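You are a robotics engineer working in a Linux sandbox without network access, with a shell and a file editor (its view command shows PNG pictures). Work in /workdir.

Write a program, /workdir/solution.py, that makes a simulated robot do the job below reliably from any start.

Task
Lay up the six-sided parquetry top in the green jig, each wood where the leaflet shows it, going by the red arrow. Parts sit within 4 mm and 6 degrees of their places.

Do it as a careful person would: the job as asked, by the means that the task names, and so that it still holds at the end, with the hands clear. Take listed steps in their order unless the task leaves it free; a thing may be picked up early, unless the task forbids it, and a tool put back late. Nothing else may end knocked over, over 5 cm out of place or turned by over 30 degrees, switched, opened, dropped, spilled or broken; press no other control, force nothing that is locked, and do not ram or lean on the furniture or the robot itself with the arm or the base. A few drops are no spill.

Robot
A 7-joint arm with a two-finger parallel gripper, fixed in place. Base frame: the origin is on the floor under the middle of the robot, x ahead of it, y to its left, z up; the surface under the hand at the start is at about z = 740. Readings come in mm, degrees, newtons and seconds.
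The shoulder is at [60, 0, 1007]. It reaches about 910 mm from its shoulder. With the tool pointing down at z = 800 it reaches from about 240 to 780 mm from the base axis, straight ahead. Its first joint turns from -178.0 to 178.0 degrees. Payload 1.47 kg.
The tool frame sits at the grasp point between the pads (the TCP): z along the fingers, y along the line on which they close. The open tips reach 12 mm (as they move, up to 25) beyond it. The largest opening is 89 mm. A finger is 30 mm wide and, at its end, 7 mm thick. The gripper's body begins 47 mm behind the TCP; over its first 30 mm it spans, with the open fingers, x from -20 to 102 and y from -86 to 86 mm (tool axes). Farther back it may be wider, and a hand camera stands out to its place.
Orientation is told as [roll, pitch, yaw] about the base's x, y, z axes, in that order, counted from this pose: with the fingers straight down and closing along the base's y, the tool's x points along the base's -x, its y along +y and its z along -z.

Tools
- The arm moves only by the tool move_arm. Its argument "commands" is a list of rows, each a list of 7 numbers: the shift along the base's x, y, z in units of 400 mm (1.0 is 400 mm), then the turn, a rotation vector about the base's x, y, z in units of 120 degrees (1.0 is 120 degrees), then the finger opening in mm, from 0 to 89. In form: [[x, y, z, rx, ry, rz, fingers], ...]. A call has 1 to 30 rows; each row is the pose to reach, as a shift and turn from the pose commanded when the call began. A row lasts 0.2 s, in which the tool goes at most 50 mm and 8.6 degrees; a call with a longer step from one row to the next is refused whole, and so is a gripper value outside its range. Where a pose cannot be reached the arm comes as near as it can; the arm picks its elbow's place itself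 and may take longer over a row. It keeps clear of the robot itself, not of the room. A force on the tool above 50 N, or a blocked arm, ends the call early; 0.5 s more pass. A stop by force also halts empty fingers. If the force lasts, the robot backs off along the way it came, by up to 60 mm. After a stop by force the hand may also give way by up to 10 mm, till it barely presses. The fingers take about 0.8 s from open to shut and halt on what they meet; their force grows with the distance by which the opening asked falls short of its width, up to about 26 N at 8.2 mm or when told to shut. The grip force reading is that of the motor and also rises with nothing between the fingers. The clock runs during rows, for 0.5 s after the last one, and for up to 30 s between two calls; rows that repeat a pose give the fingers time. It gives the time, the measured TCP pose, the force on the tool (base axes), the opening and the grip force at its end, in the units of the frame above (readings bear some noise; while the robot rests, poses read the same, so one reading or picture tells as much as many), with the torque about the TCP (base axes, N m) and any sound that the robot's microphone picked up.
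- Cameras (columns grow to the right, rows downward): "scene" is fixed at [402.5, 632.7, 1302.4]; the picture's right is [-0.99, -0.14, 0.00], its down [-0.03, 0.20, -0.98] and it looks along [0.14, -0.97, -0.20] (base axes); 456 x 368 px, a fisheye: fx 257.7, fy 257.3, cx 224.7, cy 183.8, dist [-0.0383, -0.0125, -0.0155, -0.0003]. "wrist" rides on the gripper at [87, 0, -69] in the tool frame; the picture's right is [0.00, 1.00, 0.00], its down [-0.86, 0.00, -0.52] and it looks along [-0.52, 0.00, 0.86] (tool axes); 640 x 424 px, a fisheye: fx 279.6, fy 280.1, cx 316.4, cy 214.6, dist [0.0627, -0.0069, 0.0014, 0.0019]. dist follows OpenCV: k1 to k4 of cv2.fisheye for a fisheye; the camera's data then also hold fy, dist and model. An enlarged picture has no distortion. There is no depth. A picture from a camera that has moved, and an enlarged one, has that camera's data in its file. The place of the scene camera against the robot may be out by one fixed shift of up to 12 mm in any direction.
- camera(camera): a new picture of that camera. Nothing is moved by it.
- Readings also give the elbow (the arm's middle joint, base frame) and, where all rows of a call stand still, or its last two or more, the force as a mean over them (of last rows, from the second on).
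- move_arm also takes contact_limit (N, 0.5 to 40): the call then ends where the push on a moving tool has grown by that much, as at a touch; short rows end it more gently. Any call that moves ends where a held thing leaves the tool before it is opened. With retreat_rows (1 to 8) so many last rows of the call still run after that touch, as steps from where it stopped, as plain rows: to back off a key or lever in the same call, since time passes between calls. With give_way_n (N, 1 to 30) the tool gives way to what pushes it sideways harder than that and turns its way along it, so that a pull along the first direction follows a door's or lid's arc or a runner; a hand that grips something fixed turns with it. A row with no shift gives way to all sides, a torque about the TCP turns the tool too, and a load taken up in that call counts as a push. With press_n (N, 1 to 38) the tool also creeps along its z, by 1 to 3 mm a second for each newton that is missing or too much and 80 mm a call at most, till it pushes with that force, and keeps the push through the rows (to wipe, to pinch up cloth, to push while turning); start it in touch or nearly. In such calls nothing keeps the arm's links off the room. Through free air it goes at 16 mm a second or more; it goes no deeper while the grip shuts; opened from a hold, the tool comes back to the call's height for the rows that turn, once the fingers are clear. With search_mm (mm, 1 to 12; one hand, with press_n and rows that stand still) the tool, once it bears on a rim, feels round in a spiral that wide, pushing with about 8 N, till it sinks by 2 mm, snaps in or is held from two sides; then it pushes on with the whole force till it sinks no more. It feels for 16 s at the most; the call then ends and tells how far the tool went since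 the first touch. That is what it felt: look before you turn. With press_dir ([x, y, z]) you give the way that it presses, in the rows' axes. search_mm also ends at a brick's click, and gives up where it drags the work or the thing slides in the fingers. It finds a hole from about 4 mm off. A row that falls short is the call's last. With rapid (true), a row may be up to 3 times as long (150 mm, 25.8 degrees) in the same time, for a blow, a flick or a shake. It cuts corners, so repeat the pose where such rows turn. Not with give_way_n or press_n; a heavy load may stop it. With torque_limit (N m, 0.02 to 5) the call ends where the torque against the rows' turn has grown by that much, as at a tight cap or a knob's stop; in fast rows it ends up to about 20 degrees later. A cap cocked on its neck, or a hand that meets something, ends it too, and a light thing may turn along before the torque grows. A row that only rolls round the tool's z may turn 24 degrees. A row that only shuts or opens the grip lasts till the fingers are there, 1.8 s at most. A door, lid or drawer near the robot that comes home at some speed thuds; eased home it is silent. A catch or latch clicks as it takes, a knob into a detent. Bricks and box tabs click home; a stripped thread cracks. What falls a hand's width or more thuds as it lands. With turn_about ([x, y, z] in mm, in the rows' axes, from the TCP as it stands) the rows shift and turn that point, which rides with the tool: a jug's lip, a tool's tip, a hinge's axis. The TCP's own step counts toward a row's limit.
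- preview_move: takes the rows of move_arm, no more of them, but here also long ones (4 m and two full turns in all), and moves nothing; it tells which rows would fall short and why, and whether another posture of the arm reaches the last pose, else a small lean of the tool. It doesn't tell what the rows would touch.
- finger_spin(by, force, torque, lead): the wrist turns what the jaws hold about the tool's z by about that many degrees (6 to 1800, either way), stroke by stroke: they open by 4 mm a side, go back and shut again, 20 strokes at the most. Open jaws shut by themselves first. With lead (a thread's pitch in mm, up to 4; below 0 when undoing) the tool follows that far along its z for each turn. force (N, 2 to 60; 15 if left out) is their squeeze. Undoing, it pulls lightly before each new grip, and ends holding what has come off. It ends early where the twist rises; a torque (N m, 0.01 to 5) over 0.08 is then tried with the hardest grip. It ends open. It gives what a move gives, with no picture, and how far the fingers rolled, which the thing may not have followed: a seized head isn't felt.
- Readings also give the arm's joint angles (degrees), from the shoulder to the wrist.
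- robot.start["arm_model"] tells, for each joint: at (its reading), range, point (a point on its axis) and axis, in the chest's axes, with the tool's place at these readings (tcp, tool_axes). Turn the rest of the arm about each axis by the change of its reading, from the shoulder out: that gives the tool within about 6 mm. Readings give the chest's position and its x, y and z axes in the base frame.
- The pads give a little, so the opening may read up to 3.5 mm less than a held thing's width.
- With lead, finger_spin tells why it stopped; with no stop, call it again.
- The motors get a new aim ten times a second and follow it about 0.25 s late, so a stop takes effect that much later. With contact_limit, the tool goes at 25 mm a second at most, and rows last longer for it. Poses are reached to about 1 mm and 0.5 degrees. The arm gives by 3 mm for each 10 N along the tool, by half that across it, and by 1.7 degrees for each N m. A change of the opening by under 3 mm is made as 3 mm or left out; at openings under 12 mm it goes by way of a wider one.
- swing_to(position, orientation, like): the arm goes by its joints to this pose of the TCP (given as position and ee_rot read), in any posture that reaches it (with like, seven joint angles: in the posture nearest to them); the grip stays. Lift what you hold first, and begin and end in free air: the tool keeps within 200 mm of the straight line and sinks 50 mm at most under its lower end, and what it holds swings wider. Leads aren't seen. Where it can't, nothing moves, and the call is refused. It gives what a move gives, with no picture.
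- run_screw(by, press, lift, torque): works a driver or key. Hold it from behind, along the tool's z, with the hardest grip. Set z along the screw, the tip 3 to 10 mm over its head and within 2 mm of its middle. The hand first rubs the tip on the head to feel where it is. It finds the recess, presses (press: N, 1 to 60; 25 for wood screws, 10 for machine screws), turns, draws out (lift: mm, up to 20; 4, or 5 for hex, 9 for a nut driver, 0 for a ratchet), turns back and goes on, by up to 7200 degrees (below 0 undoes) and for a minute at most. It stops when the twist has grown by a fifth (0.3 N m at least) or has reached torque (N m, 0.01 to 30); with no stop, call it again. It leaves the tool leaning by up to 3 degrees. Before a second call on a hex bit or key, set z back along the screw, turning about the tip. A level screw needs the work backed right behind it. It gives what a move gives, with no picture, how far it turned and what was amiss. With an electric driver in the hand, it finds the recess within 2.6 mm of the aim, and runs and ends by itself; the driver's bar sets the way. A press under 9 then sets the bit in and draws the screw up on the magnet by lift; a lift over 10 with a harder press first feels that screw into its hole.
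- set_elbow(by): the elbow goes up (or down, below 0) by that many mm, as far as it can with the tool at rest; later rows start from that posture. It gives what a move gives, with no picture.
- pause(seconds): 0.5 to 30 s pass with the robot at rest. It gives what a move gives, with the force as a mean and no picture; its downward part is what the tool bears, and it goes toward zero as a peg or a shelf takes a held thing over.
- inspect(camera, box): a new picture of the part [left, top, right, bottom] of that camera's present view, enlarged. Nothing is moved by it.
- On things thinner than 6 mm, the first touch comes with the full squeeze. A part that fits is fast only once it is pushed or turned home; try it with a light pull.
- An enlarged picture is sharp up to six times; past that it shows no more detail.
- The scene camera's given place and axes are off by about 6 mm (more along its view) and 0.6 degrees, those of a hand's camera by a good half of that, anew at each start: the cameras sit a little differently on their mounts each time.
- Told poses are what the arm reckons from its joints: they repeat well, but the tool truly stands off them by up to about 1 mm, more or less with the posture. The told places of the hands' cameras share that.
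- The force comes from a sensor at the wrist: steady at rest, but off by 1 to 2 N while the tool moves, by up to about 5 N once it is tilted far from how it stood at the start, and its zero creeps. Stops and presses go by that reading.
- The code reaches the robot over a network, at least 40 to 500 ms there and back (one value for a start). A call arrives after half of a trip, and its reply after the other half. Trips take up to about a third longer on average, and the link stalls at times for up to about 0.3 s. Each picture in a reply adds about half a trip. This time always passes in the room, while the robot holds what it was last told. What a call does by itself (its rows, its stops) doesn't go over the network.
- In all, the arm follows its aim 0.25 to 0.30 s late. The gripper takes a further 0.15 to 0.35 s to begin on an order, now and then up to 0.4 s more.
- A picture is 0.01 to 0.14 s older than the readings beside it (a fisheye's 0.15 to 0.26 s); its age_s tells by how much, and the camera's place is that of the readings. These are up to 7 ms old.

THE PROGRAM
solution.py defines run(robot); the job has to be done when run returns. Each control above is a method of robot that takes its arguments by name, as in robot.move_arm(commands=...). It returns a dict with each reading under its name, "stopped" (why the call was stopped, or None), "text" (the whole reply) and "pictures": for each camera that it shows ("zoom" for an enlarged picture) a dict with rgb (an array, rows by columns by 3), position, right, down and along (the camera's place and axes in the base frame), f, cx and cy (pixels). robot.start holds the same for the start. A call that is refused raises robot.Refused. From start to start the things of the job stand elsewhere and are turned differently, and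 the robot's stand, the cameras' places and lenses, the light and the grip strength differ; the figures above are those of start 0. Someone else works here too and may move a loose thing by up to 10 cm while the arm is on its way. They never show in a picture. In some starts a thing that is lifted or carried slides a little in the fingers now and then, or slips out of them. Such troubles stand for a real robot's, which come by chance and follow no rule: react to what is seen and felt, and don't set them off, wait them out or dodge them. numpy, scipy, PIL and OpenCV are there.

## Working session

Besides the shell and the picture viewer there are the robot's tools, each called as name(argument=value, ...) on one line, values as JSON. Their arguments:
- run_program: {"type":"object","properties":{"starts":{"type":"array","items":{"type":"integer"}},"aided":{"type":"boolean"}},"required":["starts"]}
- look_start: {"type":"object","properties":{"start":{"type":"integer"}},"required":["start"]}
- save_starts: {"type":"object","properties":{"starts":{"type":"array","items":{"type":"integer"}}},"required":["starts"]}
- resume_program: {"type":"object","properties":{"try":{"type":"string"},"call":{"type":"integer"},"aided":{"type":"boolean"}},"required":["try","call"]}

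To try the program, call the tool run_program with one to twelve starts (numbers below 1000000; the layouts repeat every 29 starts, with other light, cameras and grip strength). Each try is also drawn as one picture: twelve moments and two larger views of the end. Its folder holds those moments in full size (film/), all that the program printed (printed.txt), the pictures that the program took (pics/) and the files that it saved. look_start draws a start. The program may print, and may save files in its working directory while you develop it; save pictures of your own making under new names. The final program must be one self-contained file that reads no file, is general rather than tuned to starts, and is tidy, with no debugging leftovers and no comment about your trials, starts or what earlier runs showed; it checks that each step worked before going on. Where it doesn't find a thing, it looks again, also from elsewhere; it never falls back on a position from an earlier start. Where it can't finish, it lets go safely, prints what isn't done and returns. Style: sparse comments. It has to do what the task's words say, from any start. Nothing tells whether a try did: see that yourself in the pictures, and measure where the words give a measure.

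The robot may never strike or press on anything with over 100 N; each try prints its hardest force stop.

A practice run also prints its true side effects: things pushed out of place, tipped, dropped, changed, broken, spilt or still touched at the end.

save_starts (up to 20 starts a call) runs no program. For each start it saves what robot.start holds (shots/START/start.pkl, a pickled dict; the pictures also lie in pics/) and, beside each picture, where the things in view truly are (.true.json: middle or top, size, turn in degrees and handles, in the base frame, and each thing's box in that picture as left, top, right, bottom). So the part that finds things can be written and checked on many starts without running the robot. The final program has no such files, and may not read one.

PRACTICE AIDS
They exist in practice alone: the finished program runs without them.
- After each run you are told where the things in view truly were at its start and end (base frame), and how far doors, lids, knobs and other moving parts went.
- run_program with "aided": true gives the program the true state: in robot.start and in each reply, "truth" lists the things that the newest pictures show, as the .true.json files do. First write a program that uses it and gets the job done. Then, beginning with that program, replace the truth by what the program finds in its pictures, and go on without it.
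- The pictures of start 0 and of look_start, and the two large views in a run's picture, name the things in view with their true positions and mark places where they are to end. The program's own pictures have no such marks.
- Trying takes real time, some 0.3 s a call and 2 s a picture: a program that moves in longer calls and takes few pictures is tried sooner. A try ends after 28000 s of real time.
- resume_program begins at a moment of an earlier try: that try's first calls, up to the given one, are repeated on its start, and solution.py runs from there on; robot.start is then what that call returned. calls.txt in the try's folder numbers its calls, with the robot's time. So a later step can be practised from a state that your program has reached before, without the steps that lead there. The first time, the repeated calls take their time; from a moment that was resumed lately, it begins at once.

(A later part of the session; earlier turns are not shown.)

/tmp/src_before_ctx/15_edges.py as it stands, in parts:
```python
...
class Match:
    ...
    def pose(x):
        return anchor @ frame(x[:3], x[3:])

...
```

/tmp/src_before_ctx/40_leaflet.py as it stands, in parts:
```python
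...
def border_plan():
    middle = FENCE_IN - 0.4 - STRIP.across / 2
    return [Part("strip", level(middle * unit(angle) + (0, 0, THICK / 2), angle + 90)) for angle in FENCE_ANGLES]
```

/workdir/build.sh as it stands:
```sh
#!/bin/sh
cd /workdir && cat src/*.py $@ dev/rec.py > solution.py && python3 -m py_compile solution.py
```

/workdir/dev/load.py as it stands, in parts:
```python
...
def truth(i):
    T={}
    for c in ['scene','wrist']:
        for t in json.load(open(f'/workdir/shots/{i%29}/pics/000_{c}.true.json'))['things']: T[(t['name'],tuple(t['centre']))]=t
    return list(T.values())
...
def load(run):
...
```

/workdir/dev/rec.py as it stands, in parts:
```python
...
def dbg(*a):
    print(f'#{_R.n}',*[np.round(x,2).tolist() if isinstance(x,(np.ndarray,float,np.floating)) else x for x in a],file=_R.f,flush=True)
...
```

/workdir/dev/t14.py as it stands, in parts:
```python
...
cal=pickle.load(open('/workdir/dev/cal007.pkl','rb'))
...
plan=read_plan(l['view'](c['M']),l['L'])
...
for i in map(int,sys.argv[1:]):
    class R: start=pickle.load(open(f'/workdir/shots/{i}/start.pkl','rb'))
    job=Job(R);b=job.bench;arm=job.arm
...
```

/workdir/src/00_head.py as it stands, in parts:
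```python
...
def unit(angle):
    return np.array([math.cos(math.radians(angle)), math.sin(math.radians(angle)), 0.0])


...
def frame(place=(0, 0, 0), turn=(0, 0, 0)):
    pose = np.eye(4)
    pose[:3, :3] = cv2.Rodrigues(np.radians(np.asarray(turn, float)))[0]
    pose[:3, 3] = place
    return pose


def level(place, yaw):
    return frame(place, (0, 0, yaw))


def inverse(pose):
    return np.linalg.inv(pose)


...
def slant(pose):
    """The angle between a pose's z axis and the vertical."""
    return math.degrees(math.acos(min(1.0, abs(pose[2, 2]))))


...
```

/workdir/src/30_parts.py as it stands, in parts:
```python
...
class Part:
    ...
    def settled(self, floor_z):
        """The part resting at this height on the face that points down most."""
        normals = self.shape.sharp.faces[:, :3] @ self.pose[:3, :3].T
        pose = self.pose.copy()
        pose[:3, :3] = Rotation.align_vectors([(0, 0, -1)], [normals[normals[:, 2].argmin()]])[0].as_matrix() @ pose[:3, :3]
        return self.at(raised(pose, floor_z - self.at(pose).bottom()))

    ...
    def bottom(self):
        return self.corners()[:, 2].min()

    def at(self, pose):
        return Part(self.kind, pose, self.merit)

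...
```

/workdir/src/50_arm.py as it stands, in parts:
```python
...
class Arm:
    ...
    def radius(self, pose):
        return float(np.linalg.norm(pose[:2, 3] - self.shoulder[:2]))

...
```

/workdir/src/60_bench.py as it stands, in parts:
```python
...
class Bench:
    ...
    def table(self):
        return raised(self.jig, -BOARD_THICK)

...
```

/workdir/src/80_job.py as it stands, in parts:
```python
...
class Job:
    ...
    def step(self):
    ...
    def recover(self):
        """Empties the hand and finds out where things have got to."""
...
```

```bash
cd /workdir && sed -i 's/class R: start=/class R: Refused=KeyError;start=/' dev/t14.py && python3 dev/t14.py 0 19; cat > dev/t26.py <<'EOF'
exec(open('/workdir/dev/t14.py').read().split('for i in map')[0])
i=1
class R: Refused=KeyError;start=pickle.load(open(f'/workdir/shots/{i}/start.pkl','rb'))
job=Job(R);b=job.bench;arm=job.arm
b.jig=cal[i][1];b.leaflet=b.table@frame((260,0,0));b.slots=border_plan()+plan
for t in truth(i):
    k='strip' if 'strip' in t['name'] else t['name'].split()[0]
    b.loose.append(Part(k,level((*t['centre'][:2],b.table[2,3]+10),t['yaw'])));b.table_spots.append(np.array(t['centre']))
for j,p in enumerate(list(b.loose)):
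    q=p.at(p.pose@frame(turn=(85,0,0) if p.kind=='strip' else 86*unit(30))).settled(b.table[2,3]);b.loose[j]=q
    t=time.time();m=job.plan();new=m.part.at(m.end@inverse(m.start)@m.part.pose)
    print(q.kind,round(arm.radius(q.pose)),round(slant(q.pose)),m.part is q,m.across,'cost %.0f lean %.0f>%.0f tilt %.0f drop %.1f t %.1f'%(m.cost,slant(m.start),slant(m.end),slant(new.pose),new.bottom()-b.table[2,3],time.time()-t),(inverse(m.start)@q.pose)[:3,3])
    b.loose[j]=p
EOF
python3 dev/t26.py
```

```text
0 s23 s27 s27 s27 [s shift c38 r727>523 lean10 w2 t0.3] s23 [s shift c49 r781>487 lean20 w-16 t0.1] s22 m18 m21 m30 m31 c25 c27 c28 [c shift c47 r454>466 lean0 w61 t1.5] c28 w31 w31 no walnut can be got at[]
19 s22 s27 s27 [s shift c58 r788>481 lean20 w-38 t0.3] s22 [s shift c60 r803>487 lean30 w45 t0.1] s22 [s rake c110 r853>676 lean54 w-15 t0.5] s27 m20 m24 m32 [m shift c38 r730>618 lean10 w40 t0.1] m31 c25 c28 c30 c31 w33 w34 no walnut can be got at[]
strip 626 90 True 20.0 cost 99 lean 0>58 tilt 32 drop 2.9 t 0.7 [ 0.    0.   31.11]
strip 681 90 True 20.0 cost 107 lean 0>58 tilt 32 drop 2.9 t 0.5 [ 0.    0.   31.11]
strip 563 90 True 20.0 cost 97 lean 0>58 tilt 32 drop 2.9 t 0.9 [ 0.    0.   31.11]
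strip 528 90 True 20.0 cost 96 lean 0>58 tilt 32 drop 2.9 t 0.5 [ 0.   -0.   31.11]
strip 617 90 True 20.0 cost 100 lean 0>58 tilt 32 drop 2.9 t 0.6 [-0.   -0.   31.11]
strip 731 90 True 20.0 cost 130 lean 10>59 tilt 32 drop 3.4 t 0.7 [-6.84  0.   32.41]
maple 562 90 True 20.0 cost 62 lean 0>58 tilt 32 drop 0.0 t 0.5 [ 0.   -0.   28.11]
maple 642 90 True 20.0 cost 71 lean 0>58 tilt 32 drop 0.0 t 0.5 [ 0.   -0.   28.11]
maple 577 90 True 20.0 cost 63 lean 0>58 tilt 32 drop 0.0 t 0.5 [ 0.   -0.   28.11]
maple 720 90 True 20.0 cost 89 lean 10>59 tilt 32 drop 0.6 t 0.7 [-0.52 -0.   28.06]
cherry 650 90 True 20.0 cost 65 lean 0>58 tilt 32 drop 0.0 t 0.5 [ 0.    0.   28.11]
cherry 321 90 True 20.0 cost 56 lean 0>58 tilt 32 drop 0.0 t 0.5 [ 0.    0.   28.11]
cherry 518 90 True 20.0 cost 64 lean 0>58 tilt 32 drop 0.0 t 0.5 [ 0.    0.   28.11]
cherry 389 90 True 20.0 cost 58 lean 0>58 tilt 32 drop 0.0 t 0.5 [ 0.    0.   28.11]
walnut 456 90 True 20.0 cost 60 lean 0>58 tilt 32 drop 0.0 t 0.6 [ 0.    0.   28.11]
walnut 598 90 True 20.0 cost 69 lean 0>58 tilt 32 drop 0.0 t 0.8 [ 0.   -0.   28.11]
```

```bash
cd /workdir && cat > dev/x3.py <<'EOF'

_prep=Job.prepare
def _prepare(self):
    _prep(self)
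    b=self.bench
    p=sorted([p for p in b.loose if p.kind=='strip'],key=lambda p:self.arm.radius(p.pose))[0]
    q=p.at(p.pose@frame(turn=(90,0,0)));b.loose[b.loose.index(p)]=q
    try: self.step()
    except Trouble as e: dbg('TROUBLE x3',e);self.recover()
Job.prepare=_prepare
EOF
./build.sh dev/x3.py
```

```text
(no output)
```

run_program(starts=[58,59,60,61,63,64,65,66,70,71,72,73], aided=true)

```text
start 58: the program ran to its end; ended at 1358 s after 716 calls; force stops 0; side effects: none; picture: runs/013_start58/film.png
truly, at the start (base frame, mm): mitred border strip middle [666.0, 170.0, 750.0], turned 107.0 degrees; mitred border strip middle [736.0, 392.0, 750.0], turned 46.0 degrees; mitred border strip middle [573.0, 515.0, 750.0], turned 43.0 degrees; mitred border strip middle [562.0, -135.0, 750.0], turned 13.0 degrees; mitred border strip middle [674.0, -24.0, 750.0], turned 89.0 degrees; mitred border strip middle [616.0, -368.0, 750.0], turned -149.0 degrees; maple lozenge middle [403.0, 273.0, 750.0], turned 171.0 degrees; maple lozenge middle [301.0, 215.0, 750.0], turned -45.0 degrees; maple lozenge middle [481.0, -402.0, 750.0], turned 13.0 degrees; maple lozenge middle [579.0, 240.0, 750.0], turned -169.0 degrees; cherry lozenge middle [458.0, -282.0, 750.0], turned 26.0 degrees; cherry lozenge middle [321.0, -376.0, 750.0], turned -18.0 degrees; cherry lozenge middle [333.0, -236.0, 750.0], turned 89.0 degrees; cherry lozenge middle [468.0, 198.0, 750.0], turned -3.0 degrees; walnut lozenge middle [531.0, 384.0, 750.0], turned 99.0 degrees; walnut lozenge middle [644.0, -208.0, 750.0], turned -179.0 degrees
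truly, at the end (base frame, mm): mitred border strip middle [475.0, 140.0, 759.0], turned -180.0 degrees; mitred border strip middle [475.0, -39.0, 759.0], turned 0.0 degrees; mitred border strip middle [398.0, 5.0, 759.0], turned -60.0 degrees; mitred border strip middle [553.0, 6.0, 759.0], turned -120.0 degrees; mitred border strip middle [552.0, 95.0, 759.0], turned 120.0 degrees; mitred border strip middle [398.0, 95.0, 759.0], turned -120.0 degrees; maple lozenge middle [476.0, 89.0, 759.0], turned -90.0 degrees; maple lozenge middle [476.0, 12.0, 759.0], turned -90.0 degrees; maple lozenge middle [407.0, 50.0, 759.0], turned 90.0 degrees; maple lozenge middle [543.0, 50.0, 759.0], turned -90.0 degrees; cherry lozenge middle [442.0, 31.0, 759.0], turned 30.0 degrees; cherry lozenge middle [510.0, 70.0, 759.0], turned 30.0 degrees; cherry lozenge middle [509.0, -8.0, 759.0], turned -150.0 degrees; cherry lozenge middle [442.0, 109.0, 759.0], turned 30.0 degrees; walnut lozenge middle [441.0, 70.0, 759.0], turned -29.0 degrees; walnut lozenge middle [509.0, 110.0, 759.0], turned 150.0 degrees

start 59: the program ran to its end; ended at 1497 s after 724 calls; force stops 0; side effects: none; picture: runs/013_start59/film.png
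truly, at the start (base frame, mm): mitred border strip middle [664.0, 164.0, 750.0], turned 81.0 degrees; mitred border strip middle [659.0, 323.0, 750.0], turned -20.0 degrees; mitred border strip middle [522.0, 322.0, 750.0], turned 135.0 degrees; mitred border strip middle [559.0, -174.0, 750.0], turned -35.0 degrees; mitred border strip middle [656.0, -159.0, 750.0], turned 73.0 degrees; mitred border strip middle [748.0, -247.0, 750.0], turned -130.0 degrees; maple lozenge middle [326.0, 495.0, 750.0], turned -170.0 degrees; maple lozenge middle [519.0, 449.0, 750.0], turned -13.0 degrees; maple lozenge middle [549.0, -306.0, 750.0], turned 65.0 degrees; maple lozenge middle [640.0, 426.0, 750.0], turned 69.0 degrees; cherry lozenge middle [545.0, -433.0, 750.0], turned 156.0 degrees; cherry lozenge middle [335.0, -166.0, 750.0], turned 62.0 degrees; cherry lozenge middle [411.0, -381.0, 750.0], turned 18.0 degrees; cherry lozenge middle [385.0, 214.0, 750.0], turned -116.0 degrees; walnut lozenge middle [376.0, 329.0, 750.0], turned -160.0 degrees; walnut lozenge middle [657.0, 31.0, 750.0], turned 82.0 degrees
truly, at the end (base frame, mm): mitred border strip middle [476.0, -39.0, 759.0], turned 0.0 degrees; mitred border strip middle [475.0, 140.0, 759.0], turned -180.0 degrees; mitred border strip middle [552.0, 95.0, 759.0], turned 120.0 degrees; mitred border strip middle [398.0, 5.0, 759.0], turned 120.0 degrees; mitred border strip middle [553.0, 7.0, 759.0], turned 60.0 degrees; mitred border strip middle [398.0, 95.0, 759.0], turned -120.0 degrees; maple lozenge middle [475.0, 90.0, 759.0], turned 90.0 degrees; maple lozenge middle [407.0, 50.0, 759.0], turned -90.0 degrees; maple lozenge middle [475.0, 11.0, 759.0], turned 90.0 degrees; maple lozenge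 middle [543.0, 50.0, 759.0], turned 90.0 degrees; cherry lozenge middle [508.0, -9.0, 759.0], turned -150.0 degrees; cherry lozenge middle [442.0, 109.0, 759.0], turned -151.0 degrees; cherry lozenge middle [508.0, 70.0, 759.0], turned 30.0 degrees; cherry lozenge middle [441.0, 31.0, 759.0], turned -150.0 degrees; walnut lozenge middle [510.0, 109.0, 759.0], turned 150.0 degrees; walnut lozenge middle [509.0, 30.0, 759.0], turned -30.0 degrees

start 60: the program ran to its end; ended at 919 s after 562 calls; force stops 0; side effects: none; picture: runs/013_start60/film.png
truly, at the start (base frame, mm): mitred border strip middle [657.0, 294.0, 750.0], turned -137.0 degrees; mitred border strip middle [514.0, 184.0, 750.0], turned -6.0 degrees; mitred border strip middle [424.0, 417.0, 750.0], turned 91.0 degrees; mitred border strip middle [510.0, -255.0, 750.0], turned -102.0 degrees; mitred border strip middle [590.0, -498.0, 750.0], turned -7.0 degrees; mitred border strip middle [675.0, -393.0, 750.0], turned -177.0 degrees; maple lozenge middle [553.0, 116.0, 750.0], turned -178.0 degrees; maple lozenge middle [305.0, 140.0, 750.0], turned 114.0 degrees; maple lozenge middle [392.0, -248.0, 750.0], turned -179.0 degrees; maple lozenge middle [399.0, 162.0, 750.0], turned -119.0 degrees; cherry lozenge middle [603.0, -141.0, 750.0], turned 58.0 degrees; cherry lozenge middle [255.0, -98.0, 750.0], turned -120.0 degrees; cherry lozenge middle [286.0, -247.0, 750.0], turned -58.0 degrees; cherry lozenge middle [523.0, 398.0, 750.0], turned -141.0 degrees; walnut lozenge middle [212.0, 303.0, 750.0], turned -102.0 degrees; walnut lozenge middle [473.0, -371.0, 750.0], turned 179.0 degrees
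truly, at the end (base frame, mm): mitred border strip middle [425.0, 40.0, 759.0], turned -180.0 degrees; mitred border strip middle [348.0, -94.0, 759.0], turned -60.0 degrees; mitred border strip middle [503.0, -94.0, 759.0], turned 60.0 degrees; mitred border strip middle [425.0, -139.0, 759.0], turned 0.0 degrees; mitred border strip middle [348.0, -5.0, 759.0], turned -120.0 degrees; mitred border strip middle [502.0, -5.0, 759.0], turned 120.0 degrees; maple lozenge middle [358.0, -50.0, 759.0], turned 91.0 degrees; maple lozenge middle [426.0, -89.0, 759.0], turned 90.0 degrees; maple lozenge middle [493.0, -49.0, 759.0], turned -90.0 degrees; maple lozenge middle [425.0, -10.0, 759.0], turned 90.0 degrees; cherry lozenge middle [459.0, -30.0, 759.0], turned -150.0 degrees; cherry lozenge middle [390.0, 9.0, 759.0], turned 30.0 degrees; cherry lozenge middle [460.0, -108.0, 759.0], turned 30.0 degrees; cherry lozenge middle [392.0, -70.0, 759.0], turned -150.0 degrees; walnut lozenge middle [460.0, -69.0, 759.0], turned 150.0 degrees; walnut lozenge middle [391.0, -30.0, 759.0], turned 151.0 degrees

start 61: the program ran to its end; ended at 917 s after 473 calls; force stops 0; side effects: none; picture: runs/013_start61/film.png
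truly, at the start (base frame, mm): mitred border strip middle [680.0, 297.0, 750.0], turned -51.0 degrees; mitred border strip middle [599.0, 135.0, 750.0], turned -82.0 degrees; mitred border strip middle [547.0, 306.0, 750.0], turned 52.0 degrees; mitred border strip middle [659.0, -152.0, 750.0], turned 38.0 degrees; mitred border strip middle [709.0, -336.0, 750.0], turned -171.0 degrees; mitred border strip middle [649.0, -475.0, 750.0], turned -2.0 degrees; maple lozenge middle [371.0, 345.0, 750.0], turned -163.0 degrees; maple lozenge middle [675.0, 160.0, 750.0], turned 97.0 degrees; maple lozenge middle [315.0, -434.0, 750.0], turned -135.0 degrees; maple lozenge middle [363.0, 235.0, 750.0], turned -94.0 degrees; cherry lozenge middle [577.0, -347.0, 750.0], turned -129.0 degrees; cherry lozenge middle [321.0, -234.0, 750.0], turned 124.0 degrees; cherry lozenge middle [419.0, -468.0, 750.0], turned 130.0 degrees; cherry lozenge middle [454.0, 191.0, 750.0], turned -51.0 degrees; walnut lozenge middle [327.0, 112.0, 750.0], turned 148.0 degrees; walnut lozenge middle [654.0, -2.0, 750.0], turned 160.0 degrees
truly, at the end (base frame, mm): mitred border strip middle [552.0, -5.0, 759.0], turned 120.0 degrees; mitred border strip middle [398.0, -95.0, 759.0], turned -60.0 degrees; mitred border strip middle [475.0, -139.0, 759.0], turned 0.0 degrees; mitred border strip middle [553.0, -94.0, 759.0], turned 60.0 degrees; mitred border strip middle [475.0, 40.0, 759.0], turned -180.0 degrees; mitred border strip middle [397.0, -5.0, 759.0], turned -120.0 degrees; maple lozenge middle [476.0, -11.0, 759.0], turned 90.0 degrees; maple lozenge middle [407.0, -49.0, 759.0], turned 90.0 degrees; maple lozenge middle [543.0, -50.0, 759.0], turned -90.0 degrees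; maple lozenge middle [475.0, -89.0, 759.0], turned 90.0 degrees; cherry lozenge middle [441.0, 9.0, 759.0], turned -150.0 degrees; cherry lozenge middle [509.0, -108.0, 759.0], turned -150.0 degrees; cherry lozenge middle [509.0, -30.0, 759.0], turned -150.0 degrees; cherry lozenge middle [441.0, -69.0, 759.0], turned 30.0 degrees; walnut lozenge middle [441.0, -109.0, 759.0], turned 150.0 degrees; walnut lozenge middle [442.0, -30.0, 759.0], turned 150.0 degrees

start 63: the program ran to its end; ended at 966 s after 527 calls; force stops 0; side effects: none; picture: runs/013_start63/film.png
truly, at the start (base frame, mm): mitred border strip middle [344.0, 502.0, 750.0], turned 120.0 degrees; mitred border strip middle [471.0, 589.0, 750.0], turned 145.0 degrees; mitred border strip middle [222.0, 616.0, 750.0], turned 117.0 degrees; mitred border strip middle [732.0, 315.0, 750.0], turned 133.0 degrees; mitred border strip middle [647.0, 327.0, 750.0], turned -45.0 degrees; mitred border strip middle [737.0, 101.0, 750.0], turned 143.0 degrees; maple lozenge middle [153.0, 467.0, 750.0], turned 88.0 degrees; maple lozenge middle [388.0, 722.0, 750.0], turned -55.0 degrees; maple lozenge middle [555.0, -32.0, 750.0], turned -68.0 degrees; maple lozenge middle [99.0, 585.0, 750.0], turned 94.0 degrees; cherry lozenge middle [707.0, 27.0, 750.0], turned 123.0 degrees; cherry lozenge middle [524.0, 161.0, 750.0], turned -149.0 degrees; cherry lozenge middle [649.0, -90.0, 750.0], turned 156.0 degrees; cherry lozenge middle [301.0, 182.0, 750.0], turned 171.0 degrees; walnut lozenge middle [218.0, 371.0, 750.0], turned 139.0 degrees; walnut lozenge middle [609.0, 101.0, 750.0], turned 87.0 degrees
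truly, at the end (base frame, mm): mitred border strip middle [419.0, 214.0, 759.0], turned -15.0 degrees; mitred border strip middle [356.0, 278.0, 759.0], turned -75.0 degrees; mitred border strip middle [505.0, 237.0, 759.0], turned 45.0 degrees; mitred border strip middle [379.0, 364.0, 759.0], turned -135.0 degrees; mitred border strip middle [528.0, 324.0, 759.0], turned 105.0 degrees; mitred border strip middle [465.0, 387.0, 759.0], turned 165.0 degrees; maple lozenge middle [470.0, 273.0, 759.0], turned 135.0 degrees; maple lozenge middle [490.0, 349.0, 759.0], turned -45.0 degrees; maple lozenge middle [414.0, 329.0, 759.0], turned -45.0 degrees; maple lozenge middle [394.0, 253.0, 759.0], turned -46.0 degrees; cherry lozenge middle [376.0, 318.0, 759.0], turned -105.0 degrees; cherry lozenge middle [432.0, 264.0, 759.0], turned -106.0 degrees; cherry lozenge middle [452.0, 338.0, 759.0], turned -104.0 degrees; cherry lozenge middle [507.0, 283.0, 759.0], turned -105.0 degrees; walnut lozenge middle [459.0, 236.0, 759.0], turned 14.0 degrees; walnut lozenge middle [424.0, 366.0, 759.0], turned -165.0 degrees

start 64: the program ran to its end; ended at 765 s after 510 calls; force stops 0; side effects: none; picture: runs/013_start64/film.png
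truly, at the start (base frame, mm): mitred border strip middle [154.0, 698.0, 750.0], turned -74.0 degrees; mitred border strip middle [379.0, 499.0, 750.0], turned 7.0 degrees; mitred border strip middle [343.0, 628.0, 750.0], turned -61.0 degrees; mitred border strip middle [698.0, 195.0, 750.0], turned 153.0 degrees; mitred border strip middle [555.0, 465.0, 750.0], turned -59.0 degrees; mitred border strip middle [843.0, 211.0, 750.0], turned -124.0 degrees; maple lozenge middle [272.0, 426.0, 750.0], turned -98.0 degrees; maple lozenge middle [326.0, 175.0, 750.0], turned -19.0 degrees; maple lozenge middle [467.0, 32.0, 750.0], turned 156.0 degrees; maple lozenge middle [108.0, 427.0, 750.0], turned -37.0 degrees; cherry lozenge middle [723.0, 67.0, 750.0], turned -39.0 degrees; cherry lozenge middle [585.0, -53.0, 750.0], turned 179.0 degrees; cherry lozenge middle [699.0, 299.0, 750.0], turned -41.0 degrees; cherry lozenge middle [178.0, 526.0, 750.0], turned -48.0 degrees; walnut lozenge middle [207.0, 313.0, 750.0], turned -91.0 degrees; walnut lozenge middle [631.0, 156.0, 750.0], turned -52.0 degrees
truly, at the end (base frame, mm): mitred border strip middle [419.0, 214.0, 759.0], turned -15.0 degrees; mitred border strip middle [465.0, 387.0, 759.0], turned -15.0 degrees; mitred border strip middle [528.0, 324.0, 759.0], turned 105.0 degrees; mitred border strip middle [379.0, 364.0, 759.0], turned -135.0 degrees; mitred border strip middle [356.0, 278.0, 759.0], turned -75.0 degrees; mitred border strip middle [506.0, 238.0, 759.0], turned 45.0 degrees; maple lozenge middle [490.0, 349.0, 759.0], turned -44.0 degrees; maple lozenge middle [469.0, 274.0, 759.0], turned -45.0 degrees; maple lozenge middle [414.0, 328.0, 759.0], turned -44.0 degrees; maple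 lozenge middle [394.0, 253.0, 759.0], turned -45.0 degrees; cherry lozenge middle [376.0, 319.0, 759.0], turned 75.0 degrees; cherry lozenge middle [507.0, 283.0, 759.0], turned -105.0 degrees; cherry lozenge middle [452.0, 338.0, 759.0], turned -105.0 degrees; cherry lozenge middle [432.0, 263.0, 759.0], turned -105.0 degrees; walnut lozenge middle [480.0, 311.0, 759.0], turned -164.0 degrees; walnut lozenge middle [404.0, 291.0, 759.0], turned 16.0 degrees

start 65: the program ran to its end; ended at 806 s after 481 calls; force stops 0; side effects: none; picture: runs/013_start65/film.png
truly, at the start (base frame, mm): mitred border strip middle [489.0, 531.0, 750.0], turned -24.0 degrees; mitred border strip middle [276.0, 571.0, 750.0], turned -138.0 degrees; mitred border strip middle [134.0, 704.0, 750.0], turned -121.0 degrees; mitred border strip middle [768.0, 8.0, 750.0], turned -33.0 degrees; mitred border strip middle [602.0, 415.0, 750.0], turned -29.0 degrees; mitred border strip middle [752.0, 235.0, 750.0], turned -155.0 degrees; maple lozenge middle [49.0, 566.0, 750.0], turned 5.0 degrees; maple lozenge middle [348.0, 496.0, 750.0], turned -170.0 degrees; maple lozenge middle [488.0, 6.0, 750.0], turned -1.0 degrees; maple lozenge middle [205.0, 659.0, 750.0], turned -167.0 degrees; cherry lozenge middle [629.0, 163.0, 750.0], turned -157.0 degrees; cherry lozenge middle [666.0, -39.0, 750.0], turned -25.0 degrees; cherry lozenge middle [577.0, 59.0, 750.0], turned -42.0 degrees; cherry lozenge middle [407.0, 762.0, 750.0], turned 58.0 degrees; walnut lozenge middle [209.0, 411.0, 750.0], turned -28.0 degrees; walnut lozenge middle [613.0, 289.0, 750.0], turned 126.0 degrees
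truly, at the end (base frame, mm): mitred border strip middle [493.0, 359.0, 759.0], turned 105.0 degrees; mitred border strip middle [384.0, 249.0, 759.0], turned -15.0 degrees; mitred border strip middle [430.0, 422.0, 759.0], turned 165.0 degrees; mitred border strip middle [320.0, 313.0, 759.0], turned -75.0 degrees; mitred border strip middle [470.0, 273.0, 759.0], turned 45.0 degrees; mitred border strip middle [344.0, 399.0, 759.0], turned -135.0 degrees; maple lozenge middle [434.0, 309.0, 759.0], turned -45.0 degrees; maple lozenge middle [359.0, 288.0, 759.0], turned 135.0 degrees; maple lozenge middle [379.0, 363.0, 759.0], turned 135.0 degrees; maple lozenge middle [454.0, 385.0, 759.0], turned 135.0 degrees; cherry lozenge middle [397.0, 298.0, 759.0], turned -105.0 degrees; cherry lozenge middle [472.0, 320.0, 759.0], turned 75.0 degrees; cherry lozenge middle [341.0, 354.0, 759.0], turned 75.0 degrees; cherry lozenge middle [416.0, 375.0, 759.0], turned 75.0 degrees; walnut lozenge middle [389.0, 402.0, 759.0], turned 15.0 degrees; walnut lozenge middle [445.0, 347.0, 759.0], turned 15.0 degrees

start 66: the program ran to its end; ended at 1407 s after 754 calls; force stops 0; side effects: none; picture: runs/013_start66/film.png
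truly, at the start (base frame, mm): mitred border strip middle [339.0, 528.0, 750.0], turned -31.0 degrees; mitred border strip middle [418.0, 569.0, 750.0], turned -5.0 degrees; mitred border strip middle [54.0, 695.0, 750.0], turned 120.0 degrees; mitred border strip middle [747.0, 22.0, 750.0], turned 67.0 degrees; mitred border strip middle [662.0, 386.0, 750.0], turned -64.0 degrees; mitred border strip middle [620.0, 68.0, 750.0], turned -34.0 degrees; maple lozenge middle [157.0, 542.0, 750.0], turned -120.0 degrees; maple lozenge middle [523.0, 457.0, 750.0], turned -64.0 degrees; maple lozenge middle [564.0, -70.0, 750.0], turned -93.0 degrees; maple lozenge middle [240.0, 693.0, 750.0], turned -112.0 degrees; cherry lozenge middle [821.0, 170.0, 750.0], turned 33.0 degrees; cherry lozenge middle [690.0, 213.0, 750.0], turned -52.0 degrees; cherry lozenge middle [568.0, 244.0, 750.0], turned 135.0 degrees; cherry lozenge middle [255.0, 486.0, 750.0], turned -87.0 degrees; walnut lozenge middle [149.0, 323.0, 750.0], turned 11.0 degrees; walnut lozenge middle [764.0, 286.0, 750.0], turned -69.0 degrees
truly, at the end (base frame, mm): mitred border strip middle [344.0, 400.0, 759.0], turned -135.0 degrees; mitred border strip middle [383.0, 250.0, 759.0], turned -15.0 degrees; mitred border strip middle [493.0, 360.0, 759.0], turned 105.0 degrees; mitred border strip middle [470.0, 273.0, 759.0], turned 45.0 degrees; mitred border strip middle [320.0, 313.0, 759.0], turned -75.0 degrees; mitred border strip middle [430.0, 422.0, 759.0], turned -15.0 degrees; maple lozenge middle [379.0, 363.0, 759.0], turned -45.0 degrees; maple lozenge middle [359.0, 287.0, 759.0], turned -45.0 degrees; maple lozenge middle [434.0, 308.0, 759.0], turned -45.0 degrees; maple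 lozenge middle [455.0, 384.0, 759.0], turned 134.0 degrees; cherry lozenge middle [417.0, 374.0, 759.0], turned 75.0 degrees; cherry lozenge middle [341.0, 354.0, 759.0], turned -105.0 degrees; cherry lozenge middle [473.0, 318.0, 759.0], turned -105.0 degrees; cherry lozenge middle [397.0, 298.0, 759.0], turned -105.0 degrees; walnut lozenge middle [425.0, 271.0, 759.0], turned 16.0 degrees; walnut lozenge middle [389.0, 401.0, 759.0], turned 15.0 degrees

start 70: the program ran to its end; ended at 933 s after 531 calls; force stops 0; side effects: none; picture: runs/013_start70/film.png
truly, at the start (base frame, mm): mitred border strip middle [671.0, 430.0, 750.0], turned -114.0 degrees; mitred border strip middle [638.0, 193.0, 750.0], turned 123.0 degrees; mitred border strip middle [407.0, 522.0, 750.0], turned -160.0 degrees; mitred border strip middle [747.0, -305.0, 750.0], turned -154.0 degrees; mitred border strip middle [606.0, -246.0, 750.0], turned -6.0 degrees; mitred border strip middle [657.0, -98.0, 750.0], turned -110.0 degrees; maple lozenge middle [446.0, 311.0, 750.0], turned -160.0 degrees; maple lozenge middle [332.0, 264.0, 750.0], turned -151.0 degrees; maple lozenge middle [352.0, -382.0, 750.0], turned 91.0 degrees; maple lozenge middle [292.0, 155.0, 750.0], turned -44.0 degrees; cherry lozenge middle [545.0, -363.0, 750.0], turned 36.0 degrees; cherry lozenge middle [344.0, -171.0, 750.0], turned 66.0 degrees; cherry lozenge middle [450.0, -317.0, 750.0], turned -95.0 degrees; cherry lozenge middle [562.0, 398.0, 750.0], turned -76.0 degrees; walnut lozenge middle [618.0, 300.0, 750.0], turned -173.0 degrees; walnut lozenge middle [503.0, -152.0, 750.0], turned 71.0 degrees
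truly, at the end (base frame, mm): mitred border strip middle [552.0, 5.0, 759.0], turned 60.0 degrees; mitred border strip middle [475.0, 140.0, 759.0], turned -180.0 degrees; mitred border strip middle [398.0, 95.0, 759.0], turned -120.0 degrees; mitred border strip middle [476.0, -39.0, 759.0], turned 0.0 degrees; mitred border strip middle [398.0, 5.0, 759.0], turned -60.0 degrees; mitred border strip middle [552.0, 95.0, 759.0], turned 120.0 degrees; maple lozenge middle [408.0, 50.0, 759.0], turned 90.0 degrees; maple lozenge middle [475.0, 89.0, 759.0], turned -90.0 degrees; maple lozenge middle [543.0, 50.0, 759.0], turned -90.0 degrees; maple lozenge middle [475.0, 12.0, 759.0], turned -90.0 degrees; cherry lozenge middle [509.0, 69.0, 759.0], turned -150.0 degrees; cherry lozenge middle [509.0, -8.0, 759.0], turned 30.0 degrees; cherry lozenge middle [442.0, 31.0, 759.0], turned 30.0 degrees; cherry lozenge middle [440.0, 109.0, 759.0], turned -150.0 degrees; walnut lozenge middle [442.0, 70.0, 759.0], turned 150.0 degrees; walnut lozenge middle [510.0, 30.0, 759.0], turned -30.0 degrees

start 71: the program ran to its end; ended at 911 s after 571 calls; force stops 0; side effects: none; picture: runs/013_start71/film.png
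truly, at the start (base frame, mm): mitred border strip middle [80.0, 458.0, 750.0], turned 38.0 degrees; mitred border strip middle [424.0, 574.0, 750.0], turned 151.0 degrees; mitred border strip middle [259.0, 659.0, 750.0], turned -43.0 degrees; mitred border strip middle [613.0, 414.0, 750.0], turned 147.0 degrees; mitred border strip middle [572.0, 111.0, 750.0], turned 105.0 degrees; mitred border strip middle [681.0, 324.0, 750.0], turned -147.0 degrees; maple lozenge middle [-116.0, 674.0, 750.0], turned -104.0 degrees; maple lozenge middle [66.0, 669.0, 750.0], turned -132.0 degrees; maple lozenge middle [486.0, 54.0, 750.0], turned 65.0 degrees; maple lozenge middle [206.0, 595.0, 750.0], turned 172.0 degrees; cherry lozenge middle [527.0, 342.0, 750.0], turned -38.0 degrees; cherry lozenge middle [308.0, 177.0, 750.0], turned -87.0 degrees; cherry lozenge middle [435.0, 138.0, 750.0], turned 85.0 degrees; cherry lozenge middle [168.0, 810.0, 750.0], turned 47.0 degrees; walnut lozenge middle [216.0, 272.0, 750.0], turned -96.0 degrees; walnut lozenge middle [405.0, 340.0, 750.0], turned 61.0 degrees
truly, at the end (base frame, mm): mitred border strip middle [277.0, 356.0, 759.0], turned -15.0 degrees; mitred border strip middle [364.0, 379.0, 759.0], turned 45.0 degrees; mitred border strip middle [237.0, 505.0, 759.0], turned -135.0 degrees; mitred border strip middle [214.0, 419.0, 759.0], turned -75.0 degrees; mitred border strip middle [323.0, 528.0, 759.0], turned 165.0 degrees; mitred border strip middle [387.0, 465.0, 759.0], turned 105.0 degrees; maple lozenge middle [253.0, 394.0, 759.0], turned 135.0 degrees; maple lozenge middle [349.0, 490.0, 759.0], turned -46.0 degrees; maple lozenge middle [328.0, 414.0, 759.0], turned 135.0 degrees; maple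 lozenge middle [273.0, 470.0, 759.0], turned 134.0 degrees; cherry lozenge middle [290.0, 404.0, 759.0], turned -105.0 degrees; cherry lozenge middle [366.0, 425.0, 759.0], turned -105.0 degrees; cherry lozenge middle [311.0, 480.0, 759.0], turned 75.0 degrees; cherry lozenge middle [235.0, 460.0, 759.0], turned 75.0 degrees; walnut lozenge middle [318.0, 377.0, 759.0], turned -165.0 degrees; walnut lozenge middle [283.0, 507.0, 759.0], turned 14.0 degrees

start 72: the program ran to its end; ended at 890 s after 566 calls; force stops 0; side effects: none; picture: runs/013_start72/film.png
truly, at the start (base frame, mm): mitred border strip middle [471.0, 234.0, 750.0], turned 73.0 degrees; mitred border strip middle [584.0, 281.0, 750.0], turned 41.0 degrees; mitred border strip middle [511.0, 514.0, 750.0], turned -10.0 degrees; mitred border strip middle [604.0, -232.0, 750.0], turned 32.0 degrees; mitred border strip middle [571.0, -98.0, 750.0], turned 177.0 degrees; mitred border strip middle [545.0, -427.0, 750.0], turned 97.0 degrees; maple lozenge middle [477.0, 353.0, 750.0], turned -57.0 degrees; maple lozenge middle [596.0, 417.0, 750.0], turned -135.0 degrees; maple lozenge middle [357.0, -203.0, 750.0], turned -178.0 degrees; maple lozenge middle [333.0, 350.0, 750.0], turned -7.0 degrees; cherry lozenge middle [450.0, -263.0, 750.0], turned -92.0 degrees; cherry lozenge middle [263.0, -190.0, 750.0], turned 106.0 degrees; cherry lozenge middle [286.0, -360.0, 750.0], turned -75.0 degrees; cherry lozenge middle [369.0, 263.0, 750.0], turned 71.0 degrees; walnut lozenge middle [274.0, 221.0, 750.0], turned 41.0 degrees; walnut lozenge middle [460.0, -144.0, 750.0], turned -83.0 degrees
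truly, at the end (base frame, mm): mitred border strip middle [425.0, 139.0, 759.0], turned 180.0 degrees; mitred border strip middle [425.0, -39.0, 759.0], turned 0.0 degrees; mitred border strip middle [502.0, 5.0, 759.0], turned 60.0 degrees; mitred border strip middle [348.0, 5.0, 759.0], turned -60.0 degrees; mitred border strip middle [503.0, 95.0, 759.0], turned 120.0 degrees; mitred border strip middle [348.0, 95.0, 759.0], turned -120.0 degrees; maple lozenge middle [493.0, 50.0, 759.0], turned -89.0 degrees; maple lozenge middle [357.0, 50.0, 759.0], turned 90.0 degrees; maple lozenge middle [425.0, 12.0, 759.0], turned 90.0 degrees; maple lozenge middle [425.0, 90.0, 759.0], turned -90.0 degrees; cherry lozenge middle [392.0, 109.0, 759.0], turned 30.0 degrees; cherry lozenge middle [392.0, 32.0, 759.0], turned -150.0 degrees; cherry lozenge middle [460.0, -9.0, 759.0], turned 30.0 degrees; cherry lozenge middle [460.0, 70.0, 759.0], turned 30.0 degrees; walnut lozenge middle [391.0, -8.0, 759.0], turned -31.0 degrees; walnut lozenge middle [460.0, 30.0, 759.0], turned -30.0 degrees

start 73: the program ran to its end; ended at 1804 s after 1046 calls; force stops 0; side effects: none; picture: runs/013_start73/film.png
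truly, at the start (base frame, mm): mitred border strip middle [750.0, 247.0, 750.0], turned 66.0 degrees; mitred border strip middle [453.0, 169.0, 750.0], turned 81.0 degrees; mitred border strip middle [674.0, 352.0, 750.0], turned 109.0 degrees; mitred border strip middle [592.0, -250.0, 750.0], turned -94.0 degrees; mitred border strip middle [684.0, -195.0, 750.0], turned -80.0 degrees; mitred border strip middle [494.0, -545.0, 750.0], turned -119.0 degrees; maple lozenge middle [631.0, 246.0, 750.0], turned 163.0 degrees; maple lozenge middle [368.0, 366.0, 750.0], turned -150.0 degrees; maple lozenge middle [322.0, -400.0, 750.0], turned 148.0 degrees; maple lozenge middle [542.0, 388.0, 750.0], turned 53.0 degrees; cherry lozenge middle [606.0, -437.0, 750.0], turned 163.0 degrees; cherry lozenge middle [318.0, -231.0, 750.0], turned -101.0 degrees; cherry lozenge middle [518.0, -242.0, 750.0], turned -43.0 degrees; cherry lozenge middle [643.0, -3.0, 750.0], turned 62.0 degrees; walnut lozenge middle [362.0, 133.0, 750.0], turned 68.0 degrees; walnut lozenge middle [413.0, -314.0, 750.0], turned -9.0 degrees
truly, at the end (base frame, mm): mitred border strip middle [397.0, -6.0, 759.0], turned -120.0 degrees; mitred border strip middle [475.0, 39.0, 759.0], turned 0.0 degrees; mitred border strip middle [553.0, -94.0, 759.0], turned 60.0 degrees; mitred border strip middle [398.0, -95.0, 759.0], turned -60.0 degrees; mitred border strip middle [475.0, -139.0, 759.0], turned 0.0 degrees; mitred border strip middle [552.0, -5.0, 759.0], turned -60.0 degrees; maple lozenge middle [407.0, -50.0, 759.0], turned -90.0 degrees; maple lozenge middle [475.0, -89.0, 759.0], turned -90.0 degrees; maple lozenge middle [476.0, -11.0, 759.0], turned -90.0 degrees; maple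 lozenge middle [543.0, -51.0, 759.0], turned 90.0 degrees; cherry lozenge middle [442.0, 8.0, 759.0], turned -150.0 degrees; cherry lozenge middle [510.0, -31.0, 759.0], turned 30.0 degrees; cherry lozenge middle [509.0, -109.0, 759.0], turned 30.0 degrees; cherry lozenge middle [442.0, -69.0, 759.0], turned 30.0 degrees; walnut lozenge middle [509.0, 8.0, 759.0], turned -30.0 degrees; walnut lozenge middle [441.0, -108.0, 759.0], turned -30.0 degrees
```

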